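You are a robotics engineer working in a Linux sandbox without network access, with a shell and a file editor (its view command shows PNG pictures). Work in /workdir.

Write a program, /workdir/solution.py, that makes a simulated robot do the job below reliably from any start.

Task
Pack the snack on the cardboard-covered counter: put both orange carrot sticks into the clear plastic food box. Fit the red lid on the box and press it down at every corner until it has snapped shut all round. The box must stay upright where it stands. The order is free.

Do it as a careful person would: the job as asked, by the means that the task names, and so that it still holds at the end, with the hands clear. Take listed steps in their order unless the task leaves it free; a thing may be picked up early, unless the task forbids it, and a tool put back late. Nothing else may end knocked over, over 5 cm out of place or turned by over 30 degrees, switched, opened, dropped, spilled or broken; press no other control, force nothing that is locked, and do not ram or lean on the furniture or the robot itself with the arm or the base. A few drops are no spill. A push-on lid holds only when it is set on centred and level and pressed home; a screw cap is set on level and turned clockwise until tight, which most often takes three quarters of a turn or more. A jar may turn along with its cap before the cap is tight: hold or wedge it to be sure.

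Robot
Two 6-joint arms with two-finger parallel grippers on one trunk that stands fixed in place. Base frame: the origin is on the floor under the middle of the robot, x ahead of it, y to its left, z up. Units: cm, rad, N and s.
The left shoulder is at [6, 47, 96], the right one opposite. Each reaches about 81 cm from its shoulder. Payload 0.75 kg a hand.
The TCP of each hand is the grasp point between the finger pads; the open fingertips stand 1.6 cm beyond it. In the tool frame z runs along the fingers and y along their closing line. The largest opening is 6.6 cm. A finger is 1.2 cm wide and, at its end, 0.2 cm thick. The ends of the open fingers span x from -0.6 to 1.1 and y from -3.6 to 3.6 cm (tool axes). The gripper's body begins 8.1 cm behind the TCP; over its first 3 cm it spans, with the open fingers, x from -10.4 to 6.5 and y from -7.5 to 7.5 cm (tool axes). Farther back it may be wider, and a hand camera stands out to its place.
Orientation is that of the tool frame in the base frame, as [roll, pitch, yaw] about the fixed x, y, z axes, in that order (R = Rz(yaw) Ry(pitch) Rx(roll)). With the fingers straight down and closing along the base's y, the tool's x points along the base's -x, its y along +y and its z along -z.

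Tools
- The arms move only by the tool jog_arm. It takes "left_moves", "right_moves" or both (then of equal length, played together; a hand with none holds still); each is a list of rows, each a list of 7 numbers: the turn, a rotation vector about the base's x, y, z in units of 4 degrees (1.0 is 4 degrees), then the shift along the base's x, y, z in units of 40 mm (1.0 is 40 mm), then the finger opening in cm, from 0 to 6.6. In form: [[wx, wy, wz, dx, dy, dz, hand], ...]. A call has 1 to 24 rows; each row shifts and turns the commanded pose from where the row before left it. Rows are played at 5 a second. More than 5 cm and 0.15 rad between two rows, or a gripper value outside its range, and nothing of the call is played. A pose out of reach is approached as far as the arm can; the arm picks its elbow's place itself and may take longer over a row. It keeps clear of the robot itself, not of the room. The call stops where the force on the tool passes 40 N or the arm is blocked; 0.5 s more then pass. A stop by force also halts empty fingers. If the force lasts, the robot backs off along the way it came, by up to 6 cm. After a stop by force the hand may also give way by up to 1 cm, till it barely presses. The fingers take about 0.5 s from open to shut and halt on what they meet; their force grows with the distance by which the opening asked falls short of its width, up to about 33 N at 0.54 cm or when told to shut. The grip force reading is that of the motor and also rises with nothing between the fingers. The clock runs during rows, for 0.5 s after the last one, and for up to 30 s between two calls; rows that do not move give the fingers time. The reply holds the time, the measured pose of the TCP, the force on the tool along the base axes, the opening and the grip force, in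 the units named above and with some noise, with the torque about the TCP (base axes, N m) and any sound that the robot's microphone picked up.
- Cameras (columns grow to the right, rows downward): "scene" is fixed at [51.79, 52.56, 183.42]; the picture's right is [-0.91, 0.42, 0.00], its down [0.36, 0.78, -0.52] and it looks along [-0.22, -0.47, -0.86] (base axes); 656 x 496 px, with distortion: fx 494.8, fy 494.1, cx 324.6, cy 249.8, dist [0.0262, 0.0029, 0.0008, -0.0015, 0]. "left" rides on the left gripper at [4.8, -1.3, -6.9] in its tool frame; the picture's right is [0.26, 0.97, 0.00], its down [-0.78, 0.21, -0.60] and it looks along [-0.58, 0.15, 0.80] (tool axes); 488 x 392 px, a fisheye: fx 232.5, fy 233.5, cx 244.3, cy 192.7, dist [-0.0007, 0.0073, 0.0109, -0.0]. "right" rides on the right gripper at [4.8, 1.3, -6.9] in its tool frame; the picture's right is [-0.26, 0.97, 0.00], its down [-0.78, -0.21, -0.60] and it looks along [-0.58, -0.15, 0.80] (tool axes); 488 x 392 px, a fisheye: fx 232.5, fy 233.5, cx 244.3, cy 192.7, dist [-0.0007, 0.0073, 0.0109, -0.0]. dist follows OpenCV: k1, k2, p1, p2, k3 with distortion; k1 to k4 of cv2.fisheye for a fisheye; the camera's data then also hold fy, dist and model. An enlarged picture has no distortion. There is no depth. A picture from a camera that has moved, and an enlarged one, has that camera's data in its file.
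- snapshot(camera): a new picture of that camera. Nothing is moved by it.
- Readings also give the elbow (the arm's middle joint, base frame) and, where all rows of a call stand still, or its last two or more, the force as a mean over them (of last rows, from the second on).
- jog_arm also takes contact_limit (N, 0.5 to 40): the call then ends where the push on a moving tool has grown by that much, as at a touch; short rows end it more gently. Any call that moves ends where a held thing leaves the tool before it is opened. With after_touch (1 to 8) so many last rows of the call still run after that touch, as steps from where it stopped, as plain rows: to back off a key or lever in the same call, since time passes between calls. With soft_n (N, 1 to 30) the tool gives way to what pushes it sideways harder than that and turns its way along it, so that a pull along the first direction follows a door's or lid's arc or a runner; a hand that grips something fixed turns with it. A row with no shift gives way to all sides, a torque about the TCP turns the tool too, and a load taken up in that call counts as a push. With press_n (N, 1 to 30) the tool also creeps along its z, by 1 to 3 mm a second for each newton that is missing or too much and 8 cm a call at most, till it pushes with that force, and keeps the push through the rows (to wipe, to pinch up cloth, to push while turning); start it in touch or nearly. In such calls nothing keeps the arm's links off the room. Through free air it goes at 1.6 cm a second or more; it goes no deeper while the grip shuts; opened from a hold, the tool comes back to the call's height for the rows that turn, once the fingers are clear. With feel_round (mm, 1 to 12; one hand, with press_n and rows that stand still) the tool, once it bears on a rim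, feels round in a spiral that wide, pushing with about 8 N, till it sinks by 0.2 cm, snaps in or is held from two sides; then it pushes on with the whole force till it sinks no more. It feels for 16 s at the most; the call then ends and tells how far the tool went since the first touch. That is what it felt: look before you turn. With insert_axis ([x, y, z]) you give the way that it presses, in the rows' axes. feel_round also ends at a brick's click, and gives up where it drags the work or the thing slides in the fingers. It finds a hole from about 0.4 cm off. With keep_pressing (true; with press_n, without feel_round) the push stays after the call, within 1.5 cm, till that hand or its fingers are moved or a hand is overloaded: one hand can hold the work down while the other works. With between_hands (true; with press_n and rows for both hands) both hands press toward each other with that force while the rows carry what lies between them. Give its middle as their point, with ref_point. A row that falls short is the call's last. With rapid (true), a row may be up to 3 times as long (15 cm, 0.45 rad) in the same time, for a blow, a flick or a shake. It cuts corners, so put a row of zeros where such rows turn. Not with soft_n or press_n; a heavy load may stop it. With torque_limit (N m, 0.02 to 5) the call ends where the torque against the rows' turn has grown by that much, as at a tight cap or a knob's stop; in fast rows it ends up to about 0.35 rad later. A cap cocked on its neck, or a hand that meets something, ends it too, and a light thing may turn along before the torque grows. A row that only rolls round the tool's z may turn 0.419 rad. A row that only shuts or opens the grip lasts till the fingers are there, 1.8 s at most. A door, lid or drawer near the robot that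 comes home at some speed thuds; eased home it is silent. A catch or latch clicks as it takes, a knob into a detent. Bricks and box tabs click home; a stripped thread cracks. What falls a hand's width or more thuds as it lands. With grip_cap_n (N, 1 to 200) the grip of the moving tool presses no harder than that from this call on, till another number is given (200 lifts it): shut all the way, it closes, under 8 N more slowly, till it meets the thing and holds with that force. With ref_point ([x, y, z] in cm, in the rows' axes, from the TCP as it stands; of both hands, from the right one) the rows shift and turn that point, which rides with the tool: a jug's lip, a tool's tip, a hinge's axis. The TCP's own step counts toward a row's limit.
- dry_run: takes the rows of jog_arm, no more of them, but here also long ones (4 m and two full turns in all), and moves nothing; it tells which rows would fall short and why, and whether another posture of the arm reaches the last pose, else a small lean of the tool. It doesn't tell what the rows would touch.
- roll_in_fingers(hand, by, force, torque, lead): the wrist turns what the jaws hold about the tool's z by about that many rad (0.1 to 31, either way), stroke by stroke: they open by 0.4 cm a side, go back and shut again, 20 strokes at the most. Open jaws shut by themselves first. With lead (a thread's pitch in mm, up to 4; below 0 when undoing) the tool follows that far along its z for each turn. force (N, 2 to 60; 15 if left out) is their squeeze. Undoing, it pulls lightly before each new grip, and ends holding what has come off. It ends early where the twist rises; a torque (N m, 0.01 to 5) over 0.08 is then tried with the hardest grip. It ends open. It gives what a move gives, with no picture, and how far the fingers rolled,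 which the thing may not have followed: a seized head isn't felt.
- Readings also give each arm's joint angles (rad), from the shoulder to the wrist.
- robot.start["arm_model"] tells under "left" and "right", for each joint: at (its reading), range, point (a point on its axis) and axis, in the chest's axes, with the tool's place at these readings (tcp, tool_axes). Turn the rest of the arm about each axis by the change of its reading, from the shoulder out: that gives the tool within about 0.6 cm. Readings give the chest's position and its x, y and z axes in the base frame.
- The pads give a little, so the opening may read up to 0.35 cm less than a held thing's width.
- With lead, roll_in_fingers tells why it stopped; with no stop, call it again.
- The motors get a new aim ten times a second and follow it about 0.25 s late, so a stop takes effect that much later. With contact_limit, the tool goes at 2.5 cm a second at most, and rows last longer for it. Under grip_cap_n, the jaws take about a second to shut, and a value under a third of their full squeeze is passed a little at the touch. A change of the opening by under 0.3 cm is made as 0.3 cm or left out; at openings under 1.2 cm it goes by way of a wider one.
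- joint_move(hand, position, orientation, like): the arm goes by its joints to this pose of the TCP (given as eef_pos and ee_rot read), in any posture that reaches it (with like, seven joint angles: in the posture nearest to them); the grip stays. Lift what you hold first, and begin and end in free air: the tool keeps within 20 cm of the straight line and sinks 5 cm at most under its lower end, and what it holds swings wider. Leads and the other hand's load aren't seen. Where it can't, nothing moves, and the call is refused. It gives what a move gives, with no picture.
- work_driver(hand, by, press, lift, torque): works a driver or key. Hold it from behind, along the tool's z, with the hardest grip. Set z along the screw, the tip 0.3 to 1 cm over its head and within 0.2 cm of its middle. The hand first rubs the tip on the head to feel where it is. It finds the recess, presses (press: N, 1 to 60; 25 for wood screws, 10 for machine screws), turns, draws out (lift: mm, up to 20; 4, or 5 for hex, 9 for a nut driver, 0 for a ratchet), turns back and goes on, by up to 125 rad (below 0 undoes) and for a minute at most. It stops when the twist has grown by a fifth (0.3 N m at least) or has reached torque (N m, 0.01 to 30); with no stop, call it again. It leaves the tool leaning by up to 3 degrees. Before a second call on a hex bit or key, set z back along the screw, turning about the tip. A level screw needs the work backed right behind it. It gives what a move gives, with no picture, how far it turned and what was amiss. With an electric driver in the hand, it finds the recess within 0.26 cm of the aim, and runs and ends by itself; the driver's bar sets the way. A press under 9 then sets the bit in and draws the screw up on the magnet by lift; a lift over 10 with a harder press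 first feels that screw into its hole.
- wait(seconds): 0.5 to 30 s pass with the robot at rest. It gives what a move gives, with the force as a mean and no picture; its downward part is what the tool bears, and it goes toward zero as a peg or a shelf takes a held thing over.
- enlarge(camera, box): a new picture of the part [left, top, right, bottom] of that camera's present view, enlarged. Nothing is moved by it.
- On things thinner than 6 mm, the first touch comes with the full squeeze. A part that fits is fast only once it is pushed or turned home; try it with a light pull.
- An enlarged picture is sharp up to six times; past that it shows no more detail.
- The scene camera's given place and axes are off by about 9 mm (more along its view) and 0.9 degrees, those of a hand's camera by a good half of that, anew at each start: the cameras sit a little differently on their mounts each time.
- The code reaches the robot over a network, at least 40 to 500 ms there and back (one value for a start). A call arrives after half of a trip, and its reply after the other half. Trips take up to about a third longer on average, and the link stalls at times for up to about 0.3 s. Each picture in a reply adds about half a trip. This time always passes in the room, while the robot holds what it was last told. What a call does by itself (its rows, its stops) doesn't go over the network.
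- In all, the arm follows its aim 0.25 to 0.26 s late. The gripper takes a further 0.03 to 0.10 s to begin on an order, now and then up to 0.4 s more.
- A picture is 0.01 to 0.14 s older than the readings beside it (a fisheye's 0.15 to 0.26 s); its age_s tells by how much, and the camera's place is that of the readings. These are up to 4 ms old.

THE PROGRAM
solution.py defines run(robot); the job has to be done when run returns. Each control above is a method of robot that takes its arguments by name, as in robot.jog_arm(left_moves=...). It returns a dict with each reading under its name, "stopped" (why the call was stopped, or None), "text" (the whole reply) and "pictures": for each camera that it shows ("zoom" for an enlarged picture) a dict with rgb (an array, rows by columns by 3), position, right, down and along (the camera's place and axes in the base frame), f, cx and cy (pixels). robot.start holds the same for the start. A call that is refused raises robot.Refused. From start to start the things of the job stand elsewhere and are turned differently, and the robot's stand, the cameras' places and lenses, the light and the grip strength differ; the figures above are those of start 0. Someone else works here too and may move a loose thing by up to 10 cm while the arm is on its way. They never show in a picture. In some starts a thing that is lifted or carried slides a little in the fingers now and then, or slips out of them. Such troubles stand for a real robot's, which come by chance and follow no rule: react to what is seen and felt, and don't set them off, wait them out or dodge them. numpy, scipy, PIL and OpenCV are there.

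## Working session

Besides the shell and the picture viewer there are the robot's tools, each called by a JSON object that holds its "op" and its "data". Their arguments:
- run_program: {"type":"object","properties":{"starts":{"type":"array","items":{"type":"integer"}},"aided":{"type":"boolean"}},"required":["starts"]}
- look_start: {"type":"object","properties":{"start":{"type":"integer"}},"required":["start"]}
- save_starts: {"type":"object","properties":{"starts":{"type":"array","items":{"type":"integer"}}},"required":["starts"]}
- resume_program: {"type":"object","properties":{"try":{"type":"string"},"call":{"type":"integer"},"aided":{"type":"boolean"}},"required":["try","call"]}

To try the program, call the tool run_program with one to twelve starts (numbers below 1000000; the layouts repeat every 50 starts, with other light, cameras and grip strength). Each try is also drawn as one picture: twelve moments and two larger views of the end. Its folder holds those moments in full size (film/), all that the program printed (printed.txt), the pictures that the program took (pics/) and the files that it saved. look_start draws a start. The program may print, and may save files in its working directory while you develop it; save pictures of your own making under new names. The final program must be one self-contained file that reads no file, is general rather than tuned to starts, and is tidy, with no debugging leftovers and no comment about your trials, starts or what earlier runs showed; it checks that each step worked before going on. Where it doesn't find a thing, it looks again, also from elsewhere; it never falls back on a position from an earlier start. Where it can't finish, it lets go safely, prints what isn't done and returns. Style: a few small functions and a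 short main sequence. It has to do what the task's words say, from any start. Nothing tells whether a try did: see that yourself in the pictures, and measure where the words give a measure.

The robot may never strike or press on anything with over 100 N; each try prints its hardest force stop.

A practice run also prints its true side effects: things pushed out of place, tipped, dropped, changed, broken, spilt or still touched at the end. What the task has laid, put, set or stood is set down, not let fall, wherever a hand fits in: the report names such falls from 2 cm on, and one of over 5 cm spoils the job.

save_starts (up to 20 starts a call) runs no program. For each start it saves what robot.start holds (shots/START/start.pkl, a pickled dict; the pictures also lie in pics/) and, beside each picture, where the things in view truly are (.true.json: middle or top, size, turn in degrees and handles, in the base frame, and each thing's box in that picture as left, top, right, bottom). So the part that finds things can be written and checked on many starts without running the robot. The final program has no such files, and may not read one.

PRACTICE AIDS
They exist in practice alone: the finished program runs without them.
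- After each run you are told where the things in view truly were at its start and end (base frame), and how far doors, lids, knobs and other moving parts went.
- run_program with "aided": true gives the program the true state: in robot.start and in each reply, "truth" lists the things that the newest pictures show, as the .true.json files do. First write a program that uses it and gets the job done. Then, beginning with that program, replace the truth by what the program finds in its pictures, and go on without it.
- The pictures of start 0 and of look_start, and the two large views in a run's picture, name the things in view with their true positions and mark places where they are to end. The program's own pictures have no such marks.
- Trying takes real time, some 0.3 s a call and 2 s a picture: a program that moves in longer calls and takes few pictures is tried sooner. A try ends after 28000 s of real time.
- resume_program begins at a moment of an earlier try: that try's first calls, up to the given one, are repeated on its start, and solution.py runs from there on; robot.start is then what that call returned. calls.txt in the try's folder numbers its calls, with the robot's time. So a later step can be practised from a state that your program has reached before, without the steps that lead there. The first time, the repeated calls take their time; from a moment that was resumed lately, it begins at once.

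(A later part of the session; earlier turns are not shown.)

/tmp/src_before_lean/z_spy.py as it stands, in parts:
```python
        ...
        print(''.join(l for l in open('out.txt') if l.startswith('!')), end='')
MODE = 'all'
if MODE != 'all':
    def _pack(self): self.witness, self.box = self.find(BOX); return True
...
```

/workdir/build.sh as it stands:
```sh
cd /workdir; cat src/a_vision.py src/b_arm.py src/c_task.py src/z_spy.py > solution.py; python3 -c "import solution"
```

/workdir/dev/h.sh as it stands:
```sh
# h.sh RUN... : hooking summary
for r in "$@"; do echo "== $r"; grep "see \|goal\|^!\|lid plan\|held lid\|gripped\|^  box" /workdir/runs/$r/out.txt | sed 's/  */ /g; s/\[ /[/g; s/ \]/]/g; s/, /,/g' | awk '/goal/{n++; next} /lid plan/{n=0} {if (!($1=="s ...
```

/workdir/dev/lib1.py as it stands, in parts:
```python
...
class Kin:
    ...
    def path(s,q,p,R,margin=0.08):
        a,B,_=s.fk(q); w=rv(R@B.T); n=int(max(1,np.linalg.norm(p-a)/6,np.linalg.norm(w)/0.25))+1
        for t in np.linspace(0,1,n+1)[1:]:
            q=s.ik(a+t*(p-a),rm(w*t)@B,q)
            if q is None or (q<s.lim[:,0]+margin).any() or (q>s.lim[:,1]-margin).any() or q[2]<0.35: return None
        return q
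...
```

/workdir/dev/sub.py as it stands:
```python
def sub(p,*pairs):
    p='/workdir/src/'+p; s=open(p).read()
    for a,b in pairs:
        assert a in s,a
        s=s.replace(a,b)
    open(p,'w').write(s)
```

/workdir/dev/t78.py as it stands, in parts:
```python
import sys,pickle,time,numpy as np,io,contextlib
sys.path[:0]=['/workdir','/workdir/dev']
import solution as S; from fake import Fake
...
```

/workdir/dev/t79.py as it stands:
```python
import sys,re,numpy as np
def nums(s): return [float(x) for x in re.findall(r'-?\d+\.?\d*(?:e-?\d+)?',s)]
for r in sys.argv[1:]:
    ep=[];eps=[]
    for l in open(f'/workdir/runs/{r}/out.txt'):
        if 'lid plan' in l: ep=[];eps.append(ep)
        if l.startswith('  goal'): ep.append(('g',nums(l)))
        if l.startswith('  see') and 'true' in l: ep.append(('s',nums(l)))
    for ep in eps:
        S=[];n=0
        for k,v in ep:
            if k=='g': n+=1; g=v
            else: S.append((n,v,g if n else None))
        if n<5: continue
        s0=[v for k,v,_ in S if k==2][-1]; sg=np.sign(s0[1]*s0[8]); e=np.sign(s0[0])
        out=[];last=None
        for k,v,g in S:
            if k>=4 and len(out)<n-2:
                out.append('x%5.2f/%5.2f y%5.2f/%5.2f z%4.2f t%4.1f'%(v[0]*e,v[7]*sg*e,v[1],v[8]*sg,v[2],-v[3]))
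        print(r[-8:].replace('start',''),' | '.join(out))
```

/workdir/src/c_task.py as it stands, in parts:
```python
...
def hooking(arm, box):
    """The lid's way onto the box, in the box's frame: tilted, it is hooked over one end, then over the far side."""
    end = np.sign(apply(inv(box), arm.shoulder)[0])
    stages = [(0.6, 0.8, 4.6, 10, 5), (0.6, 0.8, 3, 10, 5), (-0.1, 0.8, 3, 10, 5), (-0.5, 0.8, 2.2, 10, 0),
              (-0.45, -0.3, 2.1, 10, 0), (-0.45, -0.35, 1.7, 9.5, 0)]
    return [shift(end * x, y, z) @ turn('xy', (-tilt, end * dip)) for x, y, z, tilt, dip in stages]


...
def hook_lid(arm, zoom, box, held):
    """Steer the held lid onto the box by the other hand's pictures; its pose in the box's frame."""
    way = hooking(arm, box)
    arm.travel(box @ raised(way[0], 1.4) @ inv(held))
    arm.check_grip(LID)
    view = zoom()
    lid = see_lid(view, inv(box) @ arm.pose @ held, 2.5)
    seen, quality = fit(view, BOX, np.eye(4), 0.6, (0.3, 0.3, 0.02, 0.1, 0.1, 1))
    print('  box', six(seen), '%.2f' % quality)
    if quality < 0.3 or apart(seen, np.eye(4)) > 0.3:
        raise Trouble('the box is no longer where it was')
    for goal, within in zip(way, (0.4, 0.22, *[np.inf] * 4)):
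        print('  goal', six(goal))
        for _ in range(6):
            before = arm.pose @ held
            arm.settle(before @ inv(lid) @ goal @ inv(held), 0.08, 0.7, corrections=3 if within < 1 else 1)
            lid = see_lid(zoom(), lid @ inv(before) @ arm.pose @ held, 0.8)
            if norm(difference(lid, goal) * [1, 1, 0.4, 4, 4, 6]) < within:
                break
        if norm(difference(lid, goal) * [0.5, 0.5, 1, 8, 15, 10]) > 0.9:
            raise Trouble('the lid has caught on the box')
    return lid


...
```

```bash
cd /workdir; python3 - <<'E'
import sys; sys.path.insert(0,'/workdir/dev')
from sub import sub
sub('c_task.py',('(-0.45, -0.3, 2.1, 10, 0), (-0.45, -0.35, 1.7, 9.5, 0)]','(-0.45, -0.15, 2.1, 10, 0), (-0.45, -0.6, 1.75, 9.5, 0)]'),
('for goal, within in zip(way, (0.4, 0.22, *[np.inf] * 4)):','for goal, within, corrections in zip(way, (0.4, 0.22, *[np.inf] * 4), (3, 3, 1, 1, 1, 0)):'),
('0.08, 0.7, corrections=3 if within < 1 else 1)','0.08, 0.7, corrections)'))
sub('z_spy.py',("MODE = 'all'\n","MODE = 'lid'\n"))
E
sh build.sh; python3 dev/fake.py 0 2>&1 | tail -3
```

```text
! Not done: the carrot sticks are in the box, but the lid is not shut.
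! end 305 355.39999999999117
 4.399887800216675
```

{"op": "run_program", "data": {"starts": [117,120,125,109,114,122,102,108,116,124], "aided": true}}

```text
start 117: the program ran to its end; ended at 350 s after 212 calls; force stops 0; side effects: none; picture: runs/047_start117/film.png
truly, at the start (base frame, cm): carrot stick middle [42.3, 24.1, 92.0], turned -54.0 degrees; food box middle [41.6, 6.5, 94.5], turned 96.0 degrees; carrot stick middle [30.2, 16.5, 92.0], turned -93.0 degrees; countertop sample middle [38.0, -58.5, 94.5], turned -90.0 degrees; countertop sample middle [38.0, -58.6, 92.5], turned -92.0 degrees; battery pack middle [51.9, 11.0, 94.1], turned -90.0 degrees; outer right hinge screw middle [54.7, 23.6, 94.6], slid to 0.0 (shut 0.0, open 1.2); countertop sample middle [38.1, -71.1, 94.5], turned -90.0 degrees; countertop sample middle [38.1, -71.2, 92.5], turned -87.0 degrees; right door hinge middle [56.8, 26.0, 93.8], slid to -0.0 (shut 0.0, open 0.8); lid middle [31.0, -17.0, 93.3], turned -90.0 degrees; quartz offcut middle [62.0, -49.0, 92.5], turned -87.0 degrees; cordless driver trigger middle [63.1, 8.2, 94.1], slid to -0.0 (shut 0.0, open 0.8); cordless driver middle [62.2, 9.3, 94.1], turned -90.0 degrees; countertop sample middle [38.1, -83.3, 94.5], turned -92.0 degrees; countertop sample middle [38.0, -83.2, 92.5], turned -90.0 degrees
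truly, at the end (base frame, cm): carrot stick middle [42.3, 24.1, 92.0], turned -54.0 degrees; food box middle [37.9, 6.5, 94.5], turned 94.0 degrees; carrot stick middle [30.2, 16.5, 92.0], turned -93.0 degrees; countertop sample middle [38.0, -58.5, 94.5], turned -90.0 degrees; countertop sample middle [38.0, -58.6, 92.5], turned -92.0 degrees; countertop sample middle [38.1, -71.1, 94.5], turned -90.0 degrees; countertop sample middle [38.1, -71.2, 92.5], turned -87.0 degrees; inner right hinge screw middle [54.7, 28.4, 94.6], slid to 0.0 (shut 0.0, open 1.2)
truly, parts that move: outer right hinge screw slides from 0 (shut) to 12 (open) mm: 0 at the start, 0 to 0 on the way, 0 at the end; right door hinge slides from 0 (shut) to 8 (open) mm: -0 at the start, -0 to -0 on the way, -0 at the end; cordless driver trigger slides from 0 (shut) to 8 (open) mm: -0 at the start, -0 to -0 on the way, -0 at the end; driver bit turns from 0 (shut) to 360 (open) degrees: -0 at the start, -0 to -0 on the way, -0 at the end; inner right hinge screw slides from 0 (shut) to 12 (open) mm: 0 at the start, 0 to 0 on the way, 0 at the end; left door hinge slides from 0 (shut) to 8 (open) mm: -0 at the start, -0 to -0 on the way, -0 at the end; distance meter clear button slides from 0 (shut) to 3 (open) mm: -0 at the start, -0 to -0 on the way, -0 at the end; distance meter measure button slides from 0 (shut) to 3 (open) mm: -0 at the start, -0 to -0 on the way, -0 at the end
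! rubbed [-0.13 -1.69  1.47 -9.13  0.06 -2.52] true [-0.02 -0.3   1.4 ] 0 tilt 9 [(39.4, 6.5, 94.5, 93.0, 0)]
! rubbed [ 0.04 -2.19  1.47 -9.03  0.09 -2.61] true [-0.02 -0.3   1.4 ] 0 tilt 9 [(39.0, 6.3, 94.5, 93.0, 0)]
! rubbed [ 0.16 -3.16  1.41 -6.41  1.27 -2.84] true [-0.01 -0.1   1.3 ] 0 tilt 7 [(38.2, 6.1, 94.5, 93.0, 0)]
! the lid does not sit level on the box 107 167.7
! the lid did not sit right 131 207.9
! snapped True true [0.  0.  0.7] 0 tilt 0
! end 212 349.8

start 120: the program ran to its end; ended at 378 s after 214 calls; force stops 0; side effects: none; picture: runs/047_start120/film.png
truly, at the start (base frame, cm): carrot stick middle [46.9, 25.9, 92.0], turned -146.0 degrees; food box middle [45.3, 4.3, 94.5], turned -123.0 degrees; carrot stick middle [37.6, 23.6, 92.0], turned -72.0 degrees; countertop sample middle [43.0, -63.5, 94.5], turned -90.0 degrees; countertop sample middle [43.0, -63.6, 92.5], turned -92.0 degrees; lid middle [36.0, -22.0, 93.3], turned -90.0 degrees; outer right hinge screw middle [59.7, 18.6, 94.6], slid to 0.0 (shut 0.0, open 1.2); inner right hinge screw middle [59.7, 23.4, 94.6], slid to 0.0 (shut 0.0, open 1.2); battery pack middle [56.9, 6.0, 94.1], turned -90.0 degrees; right door hinge middle [61.8, 21.0, 93.8], slid to -0.0 (shut 0.0, open 0.8); countertop sample middle [43.1, -76.1, 94.5], turned -90.0 degrees; countertop sample middle [43.1, -76.2, 92.5], turned -87.0 degrees; quartz offcut middle [67.0, -54.0, 92.5], turned -87.0 degrees
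truly, at the end (base frame, cm): carrot stick middle [46.9, 25.9, 92.0], turned -146.0 degrees; food box middle [45.3, 5.5, 94.5], turned -123.0 degrees; carrot stick middle [37.6, 23.6, 92.0], turned -72.0 degrees; countertop sample middle [43.0, -63.5, 94.5], turned -90.0 degrees; countertop sample middle [43.0, -63.6, 92.5], turned -92.0 degrees; countertop sample middle [43.1, -76.1, 94.5], turned -90.0 degrees; countertop sample middle [43.1, -76.2, 92.5], turned -87.0 degrees
truly, parts that move: outer right hinge screw slides from 0 (shut) to 12 (open) mm: 0 at the start, 0 to 0 on the way, 0 at the end; inner right hinge screw slides from 0 (shut) to 12 (open) mm: 0 at the start, 0 to 0 on the way, 0 at the end; right door hinge slides from 0 (shut) to 8 (open) mm: -0 at the start, -0 to -0 on the way, -0 at the end; cordless driver trigger slides from 0 (shut) to 8 (open) mm: -0 at the start, -0 to -0 on the way, -0 at the end; driver bit turns from 0 (shut) to 360 (open) degrees: -0 at the start, -0 to -0 on the way, -0 at the end; driver direction switch turns from 0 (shut) to 50 (open) degrees: 0 at the start, 0 to 0 on the way, 0 at the end; distance meter clear button slides from 0 (shut) to 3 (open) mm: -0 at the start, -0 to -0 on the way, -0 at the end; distance meter measure button slides from 0 (shut) to 3 (open) mm: -0 at the start, -0 to -0 on the way, -0 at the end
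! the lid has caught on the box 71 114.3
! the lid is not held properly 124 221.7
! snapped True true [0.  0.  0.7] 0 tilt 0
! end 214 377.8

start 125: the program ran to its end; ended at 127 s after 81 calls; force stops 0; side effects: none; picture: runs/047_start125/film.png
truly, at the start (base frame, cm): carrot stick middle [52.1, 22.2, 92.0], turned -13.0 degrees; food box middle [43.1, 9.7, 94.5], turned -19.0 degrees; carrot stick middle [46.8, 28.6, 92.0], turned -152.0 degrees; countertop sample middle [48.0, -58.5, 94.5], turned -90.0 degrees; countertop sample middle [48.0, -58.6, 92.5], turned -92.0 degrees; countertop sample middle [48.1, -71.1, 94.5], turned -90.0 degrees; countertop sample middle [48.1, -71.2, 92.5], turned -87.0 degrees; lid middle [41.0, -17.0, 93.3], turned -90.0 degrees; battery pack middle [61.9, 11.0, 94.1], turned -90.0 degrees; outer right hinge screw middle [64.7, 23.6, 94.6], slid to 0.0 (shut 0.0, open 1.2); inner right hinge screw middle [64.7, 28.4, 94.6], slid to 0.0 (shut 0.0, open 1.2)
truly, at the end (base frame, cm): carrot stick middle [52.1, 22.2, 92.0], turned -13.0 degrees; food box middle [43.3, 8.9, 94.5], turned -19.0 degrees; carrot stick middle [46.8, 28.6, 92.0], turned -152.0 degrees; countertop sample middle [48.0, -58.5, 94.5], turned -90.0 degrees; countertop sample middle [48.0, -58.6, 92.5], turned -92.0 degrees; countertop sample middle [48.1, -71.1, 94.5], turned -90.0 degrees; countertop sample middle [48.1, -71.2, 92.5], turned -87.0 degrees
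truly, parts that move: outer right hinge screw slides from 0 (shut) to 12 (open) mm: 0 at the start, 0 to 0 on the way, 0 at the end; inner right hinge screw slides from 0 (shut) to 12 (open) mm: 0 at the start, 0 to 0 on the way, 0 at the end; right door hinge slides from 0 (shut) to 8 (open) mm: -0 at the start, -0 to -0 on the way, -0 at the end; cordless driver trigger slides from 0 (shut) to 8 (open) mm: -0 at the start, -0 to -0 on the way, -0 at the end; driver bit turns from 0 (shut) to 360 (open) degrees: -0 at the start, -0 to -0 on the way, -0 at the end; inner left hinge screw slides from 0 (shut) to 12 (open) mm: 0 at the start, 0 to 0 on the way, 0 at the end; left door hinge slides from 0 (shut) to 8 (open) mm: -0 at the start, -0 to -0 on the way, -0 at the end; driver direction switch turns from 0 (shut) to 50 (open) degrees: 0 at the start, 0 to 0 on the way, 0 at the end
! snapped True true [0.  0.  0.7] 0 tilt 0
! end 81 126.9

start 109: the program ran to its end; ended at 143 s after 77 calls; force stops 0; side effects: none; picture: runs/047_start109/film.png
truly, at the start (base frame, cm): carrot stick middle [45.3, 17.6, 92.0], turned -89.0 degrees; food box middle [37.8, 2.3, 94.5], turned 20.0 degrees; carrot stick middle [36.6, 16.6, 92.0], turned -152.0 degrees; lid middle [36.0, -22.0, 93.3], turned -90.0 degrees; outer right hinge screw middle [59.7, 18.6, 94.6], slid to 0.0 (shut 0.0, open 1.2); inner right hinge screw middle [59.7, 23.4, 94.6], slid to 0.0 (shut 0.0, open 1.2); battery pack middle [56.9, 6.0, 94.1], turned -90.0 degrees; right door hinge middle [61.8, 21.0, 93.8], slid to -0.0 (shut 0.0, open 0.8); inner left hinge screw middle [59.7, 44.6, 94.6], slid to 0.0 (shut 0.0, open 1.2)
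truly, at the end (base frame, cm): carrot stick middle [45.3, 17.6, 92.0], turned -89.0 degrees; food box middle [38.5, 1.6, 94.5], turned 20.0 degrees; carrot stick middle [36.6, 16.6, 92.0], turned -152.0 degrees; countertop sample middle [43.0, -63.5, 94.5], turned -90.0 degrees; countertop sample middle [43.0, -63.6, 92.5], turned -92.0 degrees; countertop sample middle [43.1, -76.1, 94.5], turned -90.0 degrees; countertop sample middle [43.1, -76.2, 92.5], turned -87.0 degrees; outer left hinge screw middle [59.7, 49.4, 94.6], slid to 0.0 (shut 0.0, open 1.2); inner left hinge screw middle [59.7, 44.6, 94.6], slid to 0.0 (shut 0.0, open 1.2)
truly, parts that move: outer right hinge screw slides from 0 (shut) to 12 (open) mm: 0 at the start, 0 to 0 on the way, 0 at the end; inner right hinge screw slides from 0 (shut) to 12 (open) mm: 0 at the start, 0 to 0 on the way, 0 at the end; right door hinge slides from 0 (shut) to 8 (open) mm: -0 at the start, -0 to -0 on the way, -0 at the end; inner left hinge screw slides from 0 (shut) to 12 (open) mm: 0 at the start, 0 to 0 on the way, 0 at the end; outer left hinge screw slides from 0 (shut) to 12 (open) mm: 0 at the start, 0 to 0 on the way, 0 at the end; cordless driver trigger slides from 0 (shut) to 8 (open) mm: -0 at the start, -0 to -0 on the way, -0 at the end; driver bit turns from 0 (shut) to 360 (open) degrees: -0 at the start, -0 to -0 on the way, -0 at the end; driver direction switch turns from 0 (shut) to 50 (open) degrees: 0 at the start, 0 to 0 on the way, 0 at the end
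! snapped True true [0.  0.  0.7] 0 tilt 0
! end 77 142.8

start 114: the program ran to its end; ended at 130 s after 79 calls; force stops 0; side effects: none; picture: runs/047_start114/film.png
truly, at the start (base frame, cm): carrot stick middle [45.1, 25.3, 92.0], turned -71.0 degrees; food box middle [35.4, 0.8, 94.5], turned -156.0 degrees; carrot stick middle [36.4, 17.3, 92.0], turned 171.0 degrees; countertop sample middle [38.0, -58.5, 94.5], turned -90.0 degrees; countertop sample middle [38.0, -58.6, 92.5], turned -92.0 degrees; battery pack middle [51.9, 11.0, 94.1], turned -90.0 degrees; countertop sample middle [38.1, -71.1, 94.5], turned -90.0 degrees; countertop sample middle [38.1, -71.2, 92.5], turned -87.0 degrees; right door hinge middle [56.8, 26.0, 93.8], slid to -0.0 (shut 0.0, open 0.8); lid middle [31.0, -17.0, 93.3], turned -90.0 degrees; quartz offcut middle [62.0, -49.0, 92.5], turned -87.0 degrees; cordless driver trigger middle [63.1, 8.2, 94.1], slid to -0.0 (shut 0.0, open 0.8); cordless driver middle [62.2, 9.3, 94.1], turned -90.0 degrees; countertop sample middle [38.1, -83.3, 94.5], turned -92.0 degrees; countertop sample middle [38.0, -83.2, 92.5], turned -90.0 degrees
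truly, at the end (base frame, cm): carrot stick middle [45.1, 25.3, 92.0], turned -71.0 degrees; food box middle [36.2, 0.3, 94.5], turned -156.0 degrees; carrot stick middle [36.4, 17.3, 92.0], turned 171.0 degrees; countertop sample middle [38.0, -58.5, 94.5], turned -90.0 degrees; countertop sample middle [38.0, -58.6, 92.5], turned -92.0 degrees; countertop sample middle [38.1, -71.1, 94.5], turned -90.0 degrees; countertop sample middle [38.1, -71.2, 92.5], turned -87.0 degrees; left door hinge middle [56.8, 52.0, 93.8], slid to -0.0 (shut 0.0, open 0.8)
truly, parts that move: right door hinge slides from 0 (shut) to 8 (open) mm: -0 at the start, -0 to -0 on the way, -0 at the end; cordless driver trigger slides from 0 (shut) to 8 (open) mm: -0 at the start, -0 to -0 on the way, -0 at the end; left door hinge slides from 0 (shut) to 8 (open) mm: -0 at the start, -0 to -0 on the way, -0 at the end; driver bit turns from 0 (shut) to 360 (open) degrees: -0 at the start, -0 to -0 on the way, -0 at the end; driver direction switch turns from 0 (shut) to 50 (open) degrees: 0 at the start, 0 to 0 on the way, 0 at the end; outer right hinge screw slides from 0 (shut) to 12 (open) mm: 0 at the start, 0 to 0 on the way, 0 at the end; inner right hinge screw slides from 0 (shut) to 12 (open) mm: 0 at the start, 0 to 0 on the way, 0 at the end; suction lifter pump slides from 0 (shut) to 12 (open) mm: -0 at the start, -0 to -0 on the way, -0 at the end
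! snapped True true [0.  0.  0.7] 0 tilt 0
! end 79 129.9

start 122: the program ran to its end; ended at 125 s after 87 calls; force stops 0; side effects: none; picture: runs/047_start122/film.png
truly, at the start (base frame, cm): carrot stick middle [54.7, 32.1, 92.0], turned 29.0 degrees; food box middle [43.9, -2.2, 94.5], turned 45.0 degrees; carrot stick middle [51.0, 10.6, 92.0], turned -20.0 degrees; lid middle [41.0, -22.0, 93.3], turned -90.0 degrees; battery pack middle [61.9, 6.0, 94.1], turned -90.0 degrees; outer right hinge screw middle [64.7, 18.6, 94.6], slid to 0.0 (shut 0.0, open 1.2); inner right hinge screw middle [64.7, 23.4, 94.6], slid to 0.0 (shut 0.0, open 1.2); right door hinge middle [66.8, 21.0, 93.8], slid to -0.0 (shut 0.0, open 0.8)
truly, at the end (base frame, cm): carrot stick middle [54.7, 32.1, 92.0], turned 29.0 degrees; food box middle [43.6, -1.2, 94.5], turned 45.0 degrees; carrot stick middle [51.0, 10.6, 92.0], turned -20.0 degrees; countertop sample middle [48.0, -63.5, 94.5], turned -90.0 degrees; countertop sample middle [47.9, -63.6, 92.5], turned -93.0 degrees
truly, parts that move: outer right hinge screw slides from 0 (shut) to 12 (open) mm: 0 at the start, 0 to 0 on the way, 0 at the end; inner right hinge screw slides from 0 (shut) to 12 (open) mm: 0 at the start, 0 to 0 on the way, 0 at the end; right door hinge slides from 0 (shut) to 8 (open) mm: -0 at the start, -0 to -0 on the way, -0 at the end; cordless driver trigger slides from 0 (shut) to 8 (open) mm: -0 at the start, -0 to -0 on the way, -0 at the end; driver bit turns from 0 (shut) to 360 (open) degrees: -0 at the start, -0 to -0 on the way, -0 at the end; driver direction switch turns from 0 (shut) to 50 (open) degrees: 0 at the start, 0 to 0 on the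 way, 0 at the end
! snapped True true [-0.   0.   0.7] 0 tilt 0
! end 87 125.2

start 102: the program ran to its end; ended at 143 s after 75 calls; force stops 0; side effects: none; picture: runs/047_start102/film.png
truly, at the start (base frame, cm): carrot stick middle [47.3, 23.0, 92.0], turned -162.0 degrees; food box middle [47.1, -8.4, 94.5], turned 79.0 degrees; carrot stick middle [32.9, 23.6, 92.0], turned 142.0 degrees; lid middle [36.0, -27.0, 93.3], turned -90.0 degrees; battery pack middle [56.9, 1.0, 94.1], turned -90.0 degrees; outer right hinge screw middle [59.7, 13.6, 94.6], slid to 0.0 (shut 0.0, open 1.2); inner right hinge screw middle [59.7, 18.4, 94.6], slid to 0.0 (shut 0.0, open 1.2); right door hinge middle [61.8, 16.0, 93.8], slid to -0.0 (shut 0.0, open 0.8)
truly, at the end (base frame, cm): carrot stick middle [47.3, 23.0, 92.0], turned -162.0 degrees; food box middle [46.3, -8.0, 94.5], turned 79.0 degrees; carrot stick middle [32.9, 23.6, 92.0], turned 142.0 degrees; countertop sample middle [43.0, -68.5, 94.5], turned -90.0 degrees; countertop sample middle [42.9, -68.6, 92.5], turned -93.0 degrees
truly, parts that move: outer right hinge screw slides from 0 (shut) to 12 (open) mm: 0 at the start, 0 to 0 on the way, 0 at the end; inner right hinge screw slides from 0 (shut) to 12 (open) mm: 0 at the start, 0 to 0 on the way, 0 at the end; right door hinge slides from 0 (shut) to 8 (open) mm: -0 at the start, -0 to -0 on the way, -0 at the end; cordless driver trigger slides from 0 (shut) to 8 (open) mm: -0 at the start, -0 to -0 on the way, -0 at the end; driver bit turns from 0 (shut) to 360 (open) degrees: -0 at the start, -0 to -0 on the way, -0 at the end; driver direction switch turns from 0 (shut) to 50 (open) degrees: 0 at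 the start, 0 to 0 on the way, 0 at the end; distance meter clear button slides from 0 (shut) to 3 (open) mm: -0 at the start, -0 to -0 on the way, -0 at the end; left door hinge slides from 0 (shut) to 8 (open) mm: -0 at the start, -0 to -0 on the way, -0 at the end
! snapped True true [-0.   0.   0.7] 0 tilt 0
! end 75 143.2

start 108: the program ran to its end; ended at 129 s after 83 calls; force stops 0; side effects: none; picture: runs/047_start108/film.png
truly, at the start (base frame, cm): carrot stick middle [43.1, 30.5, 92.0], turned -96.0 degrees; food box middle [37.7, 1.9, 94.5], turned -136.0 degrees; carrot stick middle [26.9, 31.1, 92.0], turned 132.0 degrees; countertop sample middle [38.0, -58.5, 94.5], turned -90.0 degrees; countertop sample middle [38.0, -58.6, 92.5], turned -92.0 degrees; countertop sample middle [38.1, -71.1, 94.5], turned -90.0 degrees; battery pack middle [51.9, 11.0, 94.1], turned -90.0 degrees; countertop sample middle [38.1, -71.2, 92.5], turned -87.0 degrees; outer right hinge screw middle [54.7, 23.6, 94.6], slid to 0.0 (shut 0.0, open 1.2); inner right hinge screw middle [54.7, 28.4, 94.6], slid to 0.0 (shut 0.0, open 1.2); right door hinge middle [56.8, 26.0, 93.8], slid to -0.0 (shut 0.0, open 0.8); lid middle [31.0, -17.0, 93.3], turned -90.0 degrees; quartz offcut middle [62.0, -49.0, 92.5], turned -87.0 degrees; countertop sample middle [38.1, -83.3, 94.5], turned -92.0 degrees; cordless driver trigger middle [63.1, 8.2, 94.1], slid to -0.0 (shut 0.0, open 0.8); cordless driver middle [62.2, 9.3, 94.1], turned -90.0 degrees
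truly, at the end (base frame, cm): carrot stick middle [43.1, 30.5, 92.0], turned -96.0 degrees; food box middle [38.7, 1.5, 94.5], turned -136.0 degrees; carrot stick middle [26.9, 31.1, 92.0], turned 132.0 degrees; countertop sample middle [38.0, -58.5, 94.5], turned -90.0 degrees; countertop sample middle [38.0, -58.6, 92.5], turned -92.0 degrees; countertop sample middle [38.1, -71.1, 94.5], turned -90.0 degrees; countertop sample middle [38.1, -71.2, 92.5], turned -87.0 degrees; inner left hinge screw middle [54.7, 49.6, 94.6], slid to 0.0 (shut 0.0, open 1.2); left door hinge middle [56.8, 52.0, 93.8], slid to -0.0 (shut 0.0, open 0.8)
truly, parts that move: outer right hinge screw slides from 0 (shut) to 12 (open) mm: 0 at the start, 0 to 0 on the way, 0 at the end; inner right hinge screw slides from 0 (shut) to 12 (open) mm: 0 at the start, 0 to 0 on the way, 0 at the end; right door hinge slides from 0 (shut) to 8 (open) mm: -0 at the start, -0 to -0 on the way, -0 at the end; cordless driver trigger slides from 0 (shut) to 8 (open) mm: -0 at the start, -0 to -0 on the way, -0 at the end; inner left hinge screw slides from 0 (shut) to 12 (open) mm: 0 at the start, 0 to 0 on the way, 0 at the end; left door hinge slides from 0 (shut) to 8 (open) mm: -0 at the start, -0 to -0 on the way, -0 at the end; driver bit turns from 0 (shut) to 360 (open) degrees: -0 at the start, -0 to -0 on the way, -0 at the end; driver direction switch turns from 0 (shut) to 50 (open) degrees: 0 at the start, 0 to 0 on the way, 0 at the end
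! snapped True true [0.  0.  0.7] 0 tilt 0
! end 83 128.8

start 116: the program ran to its end; ended at 137 s after 76 calls; force stops 0; side effects: none; picture: runs/047_start116/film.png
truly, at the start (base frame, cm): carrot stick middle [41.3, 4.7, 92.0], turned -65.0 degrees; food box middle [33.5, -7.8, 94.5], turned -168.0 degrees; carrot stick middle [35.6, 29.6, 92.0], turned 42.0 degrees; lid middle [31.0, -27.0, 93.3], turned -90.0 degrees; battery pack middle [51.9, 1.0, 94.1], turned -90.0 degrees; outer right hinge screw middle [54.7, 13.6, 94.6], slid to 0.0 (shut 0.0, open 1.2); right door hinge middle [56.8, 16.0, 93.8], slid to -0.0 (shut 0.0, open 0.8); cordless driver trigger middle [63.1, -1.8, 94.1], slid to -0.0 (shut 0.0, open 0.8)
truly, at the end (base frame, cm): carrot stick middle [41.3, 4.7, 92.0], turned -65.0 degrees; food box middle [34.2, -8.2, 94.5], turned -167.0 degrees; carrot stick middle [35.6, 29.6, 92.0], turned 42.0 degrees; countertop sample middle [38.0, -68.5, 94.5], turned -90.0 degrees; countertop sample middle [38.0, -68.6, 92.5], turned -92.0 degrees; countertop sample middle [38.1, -81.1, 94.5], turned -90.0 degrees; lid middle [34.2, -8.2, 97.4], turned -167.0 degrees
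truly, parts that move: outer right hinge screw slides from 0 (shut) to 12 (open) mm: 0 at the start, 0 to 0 on the way, 0 at the end; right door hinge slides from 0 (shut) to 8 (open) mm: -0 at the start, -0 to -0 on the way, -0 at the end; cordless driver trigger slides from 0 (shut) to 8 (open) mm: -0 at the start, -0 to -0 on the way, -0 at the end; outer left hinge screw slides from 0 (shut) to 12 (open) mm: 0 at the start, 0 to 0 on the way, 0 at the end; left door hinge slides from 0 (shut) to 8 (open) mm: -0 at the start, -0 to -0 on the way, -0 at the end; driver bit turns from 0 (shut) to 360 (open) degrees: -0 at the start, -0 to -0 on the way, -0 at the end; suction lifter pump slides from 0 (shut) to 12 (open) mm: -0 at the start, -0 to -0 on the way, -0 at the end
! snapped True true [-0.   0.   0.7] 0 tilt 0
! end 76 136.6

start 124: the program ran to its end; ended at 126 s after 77 calls; force stops 0; side effects: none; picture: runs/047_start124/film.png
truly, at the start (base frame, cm): carrot stick middle [35.0, 24.3, 92.0], turned -121.0 degrees; food box middle [33.1, 7.5, 94.5], turned -32.0 degrees; carrot stick middle [27.5, 21.9, 92.0], turned 86.0 degrees; countertop sample middle [38.0, -58.5, 94.5], turned -90.0 degrees; countertop sample middle [38.0, -58.6, 92.5], turned -92.0 degrees; countertop sample middle [38.1, -71.1, 94.5], turned -90.0 degrees; battery pack middle [51.9, 11.0, 94.1], turned -90.0 degrees; outer right hinge screw middle [54.7, 23.6, 94.6], slid to 0.0 (shut 0.0, open 1.2); countertop sample middle [38.1, -71.2, 92.5], turned -87.0 degrees; inner right hinge screw middle [54.7, 28.4, 94.6], slid to 0.0 (shut 0.0, open 1.2); right door hinge middle [56.8, 26.0, 93.8], slid to -0.0 (shut 0.0, open 0.8); lid middle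 [31.0, -17.0, 93.3], turned -90.0 degrees; quartz offcut middle [62.0, -49.0, 92.5], turned -87.0 degrees; countertop sample middle [38.1, -83.3, 94.5], turned -92.0 degrees; cordless driver trigger middle [63.1, 8.2, 94.1], slid to -0.0 (shut 0.0, open 0.8); cordless driver middle [62.2, 9.3, 94.1], turned -90.0 degrees
truly, at the end (base frame, cm): carrot stick middle [35.0, 24.3, 92.0], turned -121.0 degrees; food box middle [32.4, 6.7, 94.5], turned -32.0 degrees; carrot stick middle [27.5, 21.9, 92.0], turned 86.0 degrees; countertop sample middle [38.0, -58.5, 94.5], turned -90.0 degrees; countertop sample middle [38.0, -58.6, 92.5], turned -92.0 degrees; countertop sample middle [38.1, -71.1, 94.5], turned -90.0 degrees; countertop sample middle [38.1, -71.2, 92.5], turned -87.0 degrees; inner right hinge screw middle [54.7, 28.4, 94.6], slid to 0.0 (shut 0.0, open 1.2)
truly, parts that move: outer right hinge screw slides from 0 (shut) to 12 (open) mm: 0 at the start, 0 to 0 on the way, 0 at the end; inner right hinge screw slides from 0 (shut) to 12 (open) mm: 0 at the start, 0 to 0 on the way, 0 at the end; right door hinge slides from 0 (shut) to 8 (open) mm: -0 at the start, -0 to -0 on the way, -0 at the end; cordless driver trigger slides from 0 (shut) to 8 (open) mm: -0 at the start, -0 to -0 on the way, -0 at the end; left door hinge slides from 0 (shut) to 8 (open) mm: -0 at the start, -0 to -0 on the way, -0 at the end; driver bit turns from 0 (shut) to 360 (open) degrees: -0 at the start, -0 to -0 on the way, -0 at the end
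! snapped True true [0.  0.  0.7] 0 tilt 0
! end 77 125.7
```

```bash
cd /workdir; sed -i 's/if k>=4 and len(out)<n-2/if k>=4 and len(out)<n-2/' dev/t79.py; python3 dev/t79.py $(ls runs | grep "^047"); sh dev/h.sh 047_start117 047_start120
```

```text
102 x-0.48/-0.02 y 0.79/ 0.71 z2.12 t 9.9 | x-0.44/-0.02 y-0.33/ 0.10 z2.03 t10.0 | x-0.39/-0.02 y-0.53/ 0.10 z1.70 t 9.6 | x-0.39/ 0.00 y-0.84/-0.00 z1.03 t 0.2
108 x-0.55/-0.13 y 0.85/ 0.85 z2.23 t10.0 | x-0.53/ 0.07 y-0.15/ 0.21 z2.29 t10.0 | x-0.45/ 0.00 y-0.68/ 0.14 z1.72 t 9.5 | x-0.42/-0.07 y-1.06/-0.07 z0.94 t-0.4
109 x-0.46/-0.09 y 0.77/ 0.82 z2.19 t10.1 | x-0.55/ 0.02 y-0.17/ 0.22 z2.15 t 9.9 | x-0.36/ 0.06 y-0.58/ 0.13 z1.71 t 9.8 | x-0.39/ 0.00 y-0.99/ 0.00 z0.93 t-0.7
114 x-0.53/ 0.12 y 0.75/ 0.71 z2.26 t 9.9 | x-0.50/-0.04 y-0.30/ 0.09 z2.05 t 9.9 | x-0.44/ 0.05 y-0.69/ 0.13 z1.61 t 9.8 | x-0.45/ 0.00 y-1.01/-0.00 z0.92 t-0.5
116 x-0.65/-0.08 y 0.78/ 0.80 z2.17 t10.1 | x-0.49/ 0.07 y-0.17/ 0.12 z2.13 t 9.7 | x-0.49/-0.04 y-0.54/ 0.19 z1.84 t 9.6 | x-0.51/-0.00 y-0.90/-0.00 z0.99 t-0.6
117 x-0.43/-0.12 y 0.98/ 0.82 z2.23 t10.0 | x-0.46/ 0.02 y-0.24/ 0.20 z1.90 t 9.9 | x-0.37/ 0.01 y-0.57/ 0.10 z1.74 t 9.5 | x-0.27/ 0.02 y-1.35/ 0.40 z1.46 t 9.1
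117 x-0.47/-0.07 y 0.77/ 0.60 z2.30 t 9.8 | x-0.33/ 0.11 y-0.16/ 0.19 z1.64 t10.1 | x-0.39/ 0.01 y-0.51/ 0.10 z1.68 t 9.6 | x-0.42/-0.00 y-0.84/-0.00 z0.97 t 0.2
120 x-0.50/-0.13 y 0.83/ 0.75 z2.15 t 9.8 | x-0.42/ 0.03 y-0.04/ 0.14 z1.78 t 9.9 | x-0.46/-0.05 y-0.58/ 0.08 z1.90 t 9.3 | x-0.46/ 0.05 y-0.88/-0.08 z1.12 t 0.2
122 x-0.42/-0.14 y 0.86/ 0.57 z2.11 t10.2 | x-0.59/-0.00 y-0.11/ 0.14 z2.13 t 9.9 | x-0.44/ 0.07 y-0.47/ 0.07 z1.87 t 9.5 | x-0.45/ 0.00 y-0.97/-0.00 z1.08 t 0.7
124 x-0.47/-0.09 y 0.76/ 0.53 z2.20 t 9.8 | x-0.44/-0.10 y-0.27/ 0.17 z1.78 t 9.2 | x-0.33/ 0.03 y-0.64/ 0.14 z1.85 t 9.3 | x-0.35/ 0.00 y-1.00/-0.00 z1.18 t-0.3
125 x-0.53/-0.11 y 0.73/ 0.57 z1.99 t10.3 | x-0.71/-0.12 y-0.25/ 0.25 z1.94 t10.3 | x-0.55/ 0.03 y-0.54/ 0.09 z1.74 t 9.7 | x-0.51/ 0.09 y-0.93/-0.03 z0.93 t-0.2
== 047_start117
  lid plan 0 0 180 [180,180] True
  gripped 1.95 93.89 [(31.3,-17.0,93.4,-90.0,2)]
0  see [-0.1 0.16 6.64 -17.03 8.74 1.32] 0.92 true [0.21 0.08 6.5] 1 tilt 19 37
  box [-0.03 0.03 -0. 0.02 -0.04 0.06] 0.69
3  see [-0.12 0.79 2.88 -9.9 5.04 -0.21] 0.88 true [-0.06 -0.6 2.8] -1 tilt 11 53
4  see [-0.43 0.98 2.23 -10.03 -0.16 -0.98] 0.88 true [0.12 -0.82 2.1] -1 tilt 10 56
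5  see [-0.46 -0.24 1.9 -9.94 -0.01 0.23] 0.90 true [-0.02 -0.2 1.8] 0 tilt 10 59
6  see [-0.37 -0.57 1.74 -9.52 0.14 0.02] 0.90 true [-0.01 -0.1 1.6] 0 tilt 10 61
6  see [-0.27 -1.35 1.46 -9.09 0.01 -2.45] 0.92 true [-0.02 -0.4 1.4] 0 tilt 9 64
6  see [-0.13 -1.69 1.47 -9.13 0.06 -2.52] 0.93 true [-0.02 -0.3 1.4] 0 tilt 9 78
 ! rubbed [-0.13 -1.69 1.47 -9.13 0.06 -2.52] true [-0.02 -0.3 1.4] 0 tilt 9 [(39.4,6.5,94.5,93.0,0)]
6  see [0.04 -2.19 1.47 -9.03 0.09 -2.61] 0.94 true [-0.02 -0.3 1.4] 0 tilt 9 91
 ! rubbed [0.04 -2.19 1.47 -9.03 0.09 -2.61] true [-0.02 -0.3 1.4] 0 tilt 9 [(39.0,6.3,94.5,93.0,0)]
6  see [0.16 -3.16 1.41 -6.41 1.27 -2.84] 0.94 true [-0.01 -0.1 1.3] 0 tilt 7 107
 ! rubbed [0.16 -3.16 1.41 -6.41 1.27 -2.84] true [-0.01 -0.1 1.3] 0 tilt 7 [(38.2,6.1,94.5,93.0,0)]
 ! the lid does not sit level on the box 107 167.7
  lid plan 0 2 180 [180,180] True
  gripped 1.94 98.86 [(38.8,6.2,98.1,-86.0,5)]
 ! the lid did not sit right 131 207.9
  lid plan 0 0 180 [180,180] True
  gripped 1.94 93.89 [(30.7,-16.3,93.4,-87.0,2)]
0  see [0.55 0.54 6.77 -11.55 8.17 0.89] 0.93 true [-0.32 -0.28 6.6] 0 tilt 14 174
  box [-0.01 -0.02 0. 0. -0.01 -0.4] 0.74
3  see [-0.03 0.92 2.84 -9.85 4.29 -0.41] 0.91 true [-0.05 -0.7 2.7] -1 tilt 11 187
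4  see [-0.47 0.77 2.3 -9.8 0.62 -0.08] 0.89 true [0.07 -0.6 2.2] 0 tilt 10 189
5  see [-0.33 -0.16 1.64 -10.08 -0.84 -0.25] 0.86 true [-0.11 -0.19 1.5] 0 tilt 10 192
6  see [-0.39 -0.51 1.68 -9.61 -0.04 0.1] 0.88 true [-0.01 -0.1 1.6] 0 tilt 9 194
6  see [-0.42 -0.84 0.97 -0.25 -0. 0.46] 0.97 true [0. 0. 0.9] 0 tilt 0 197
 ! snapped True true [0. 0. 0.7] 0 tilt 0
 ! end 212 349.8
== 047_start120
  lid plan 28 0 0 [180,180] True
  gripped 1.92 94.24 [(36.1,-21.5,93.4,-84.0,1)]
0  see [0.79 1.4 5.78 -1.66 10.71 0.01] 0.94 true [0.57 1.32 5.5] 0 tilt 11 50
  box [-0. -0.03 0.01 -0.04 0.02 -0.57] 0.83
3  see [-0.05 0.76 2.88 -9.79 5.37 -0.28] 0.92 true [0.06 0.64 2.6] -1 tilt 11 68
4  see [-0.38 0.67 2.64 -9.26 5.41 -0.75] 0.94 true [0.03 0.5 2.4] 0 tilt 10 71
 ! the lid has caught on the box 71 114.3
  lid plan 28 0 0 [180,180] False
  gripped 1.16 94.2 [(36.0,-21.4,95.0,-79.0,30)]
 ! the lid is not held properly 124 221.7
  lid plan 28 2 0 [180,180] False
  gripped 1.94 93.27 [(37.5,-20.9,93.4,-78.0,2)]
0  see [0.53 0.7 4.92 -17.43 5.3 -1.59] 0.94 true [0.5 0.33 4.5] -2 tilt 18 170
  box [-0.05 -0.02 0.01 -0.03 -0.01 -0.45] 0.79
3  see [-0.12 0.81 2.93 -10.13 5.17 0.06] 0.93 true [0.01 0.72 2.7] 0 tilt 11 181
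4  see [-0.5 0.83 2.15 -9.84 -0.23 -0.44] 0.93 true [-0.13 0.75 1.9] -1 tilt 10 184
5  see [-0.42 -0.04 1.78 -9.91 0.07 -0.05] 0.94 true [0.03 0.14 1.5] 0 tilt 10 187
6  see [-0.46 -0.58 1.9 -9.28 0.11 0.59] 0.93 true [-0.05 0.08 1.7] 0 tilt 9 189
6  see [-0.46 -0.88 1.12 -0.24 0.21 0.63] 0.98 true [0.05 -0.08 0.9] 0 tilt 0 192
 ! snapped True true [0. 0. 0.7] 0 tilt 0
 ! end 214 377.8
```

```bash
cd /workdir; cat dev/calls.py | head -20; python3 dev/calls.py 047_start117 56 66 right | cut -c1-260;  python3 dev/calls.py 047_start117 192 198 right | cut -c1-260; python3 dev/calls.py 047_start120 62 73 right | cut -c1-260
```

```text
from fits import *
L=[e for e in load(sys.argv[1]) if e[0]=='call']; a,b=int(sys.argv[2]),int(sys.argv[3]); sides=sys.argv[4:] or ['left']
for i in range(a,min(b+1,len(L))):
    _,name,k,r=L[i]
    if 'left_eef_pos' not in r: print(i,name); continue
    n=len(k.get('left_moves',k.get('right_moves',[])))
    print(i,name[:3],n,r['t'],*[f"{s[0]} {np.array(r[s+'_eef_pos'])} {np.array(r[s+'_joint angles'])[[0,1,3,4,5,6]]} F{np.array(r[s+'_force']).round()} o{r[s+'_opening']}" for s in sides],[' '.join(map(str,(t['name'][:1],*t['centre'],int(t['yaw']),t['tilt']))) for t in r.get('truth',[]) if t['name'] in ('food box','lid')] if len(sys.argv)<6 else '',r['stopped'] or '')
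56 enlarge
57 jog 3 96.5 r [36.84  6.17 99.23] [ 1.28  0.72  0.93 -0.85  1.23 -0.22] F[ 8. 29.  1.] o1.9 ['f 41.2 7.0 94.5 96 0', 'l 41.3 7.0 98.5 -84 10'] 
58 jog 2 97.6 r [36.67  6.01 99.25] [ 1.28  0.7   0.96 -0.85  1.21 -0.21] F[ 8. 27.  1.] o1.9 ['f 41.0 6.9 94.5 96 0', 'l 41.2 7.0 98.5 -84 10'] 
59 enlarge
60 jog 2 99.2 r [36.39  5.91 99.06] [ 1.28  0.69  0.99 -0.87  1.21 -0.18] F[ 7. 28.  0.] o1.9 ['f 40.7 6.8 94.5 96 0', 'l 40.9 6.8 98.3 -84 10'] 
61 enlarge
62 jog 3 102.0 r [36.5   5.93 99.82] [ 1.28  0.69  0.98 -0.88  1.21 -0.19] F[-2. -7.  1.] o4.24 ['f 40.5 6.8 94.8 96 4', 'l 40.6 6.8 98.4 -84 6'] 
63 jog 7 104.2 r [ 32.41   5.74 101.98] [ 1.36  0.63  1.01 -0.87  1.29 -0.18] F[ 1.  0. -8.] o4.3 ['f 39.7 6.7 94.5 93 0', 'l 40.1 6.7 98.1 -87 9'] 
64 enlarge
65 jog 2 105.7 r [ 32.37   5.75 103.04] [ 1.36  0.63  0.98 -0.86  1.31 -0.2 ] F[ 1.  0. -8.] o4.3 ['f 39.7 6.7 94.5 93 0', 'l 40.1 6.7 98.1 -87 9'] 
66 jog 10 108.5 r [ 40.8    6.28 104.61] [0.99 0.62 0.82 0.02 1.08 0.04] F[15. 24.  7.] o0.0 ['f 39.7 6.7 94.5 93 0', 'l 40.1 6.7 98.1 -87 9'] 
192 enlarge
193 jog 2 314.7 r [33.32  5.98 99.17] [ 1.32  0.69  0.93 -0.75  1.31 -0.21] F[ 8. 28.  3.] o1.94 ['f 37.8 6.6 94.5 94 0', 'l 37.9 6.6 98.3 -86 9'] 
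194 enlarge
195 jog 3 317.6 r [33.31  5.98 99.2 ] [ 1.32  0.69  0.93 -0.76  1.31 -0.21] F[-2. -8. -4.] o4.34 ['f 37.8 6.6 94.5 94 0', 'l 37.8 6.6 97.6 -86 0'] 
196 jog 7 320.1 r [ 29.68   5.93 102.71] [ 1.39  0.65  0.9  -0.76  1.41 -0.21] F[ 2. -3. -8.] o4.34 ['f 37.8 6.6 94.5 94 0', 'l 37.8 6.6 97.6 -86 0'] 
197 enlarge
198 jog 16 324.5 r [ 19.85 -47.09 115.76] [-0.07 -0.82  1.9   0.05  1.8  -0.03] F[ 3.  1. -8.] o6.59 ['f 37.8 6.6 94.5 94 0', 'l 37.8 6.6 97.6 -86 0'] 
62 jog 2 107.2 r [ 40.44   5.57 100.81] [ 1.19  0.72  0.85 -0.73  1.2  -3.  ] F[ 8. 19.  3.] o1.9 ['f 45.3 4.3 94.5 -123 0', 'l 45.6 3.4 99.3 -123 11'] 
63 jog 2 108.2 r [ 40.43   5.8  101.28] [ 1.19  0.72  0.83 -0.72  1.2  -3.  ] F[-2. -9. -8.] o1.9 ['f 45.3 4.3 94.5 -123 0', 'l 45.6 3.6 99.7 -123 11'] 
64 jog 2 109.2 r [ 40.4    5.84 101.09] [ 1.19  0.72  0.84 -0.72  1.19 -3.  ] F[11. 27.  4.] o1.9 ['f 45.3 4.3 94.5 -123 0', 'l 45.6 3.7 99.5 -123 11'] 
65 enlarge
66 jog 2 110.5 r [ 40.66   5.98 100.57] [ 1.19  0.74  0.82 -0.74  1.19 -3.  ] F[-10. -28.  -6.] o1.9 ['f 45.3 4.3 94.5 -123 0', 'l 45.8 3.8 99.1 -123 10'] 
67 jog 2 111.5 r [ 40.74   6.26 100.87] [ 1.19  0.76  0.78 -0.73  1.21 -3.  ] F[ -6. -18.  -2.] o1.9 ['f 45.4 4.4 94.5 -123 0', 'l 45.9 4.0 99.3 -124 11'] 
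68 enlarge
69 jog 5 113.3 r [ 40.99   6.56 100.34] [ 1.19  0.79  0.74 -0.74  1.23 -3.  ] F[-11. -28.  -6.] o1.9 ['f 45.6 4.7 94.5 -124 0', 'l 46.1 4.3 98.9 -124 10'] 
70 jog 2 114.3 r [ 40.86   6.65 100.59] [ 1.2   0.79  0.74 -0.74  1.23 -3.  ] F[ 7. 17.  2.] o1.9 ['f 45.6 4.7 94.5 -124 0', 'l 46.0 4.4 99.1 -124 10'] 
71 enlarge
72 jog 24 120.1 r [ 40.81   6.64 100.62] [ 1.2   0.79  0.74 -0.74  1.23 -3.  ] F[ 5. 13.  1.] o1.9 ['f 45.6 4.7 94.5 -124 0', 'l 45.9 4.4 99.1 -124 10'] 
73 jog 3 121.3 r [ 41.     6.96 104.59] [ 1.2   0.79  0.63 -0.76  1.28 -3.02] F[ 0. -2. -9.] o1.9 ['f 45.7 4.8 94.5 -123 0', 'l 46.2 4.6 103.2 -125 12'] 
```

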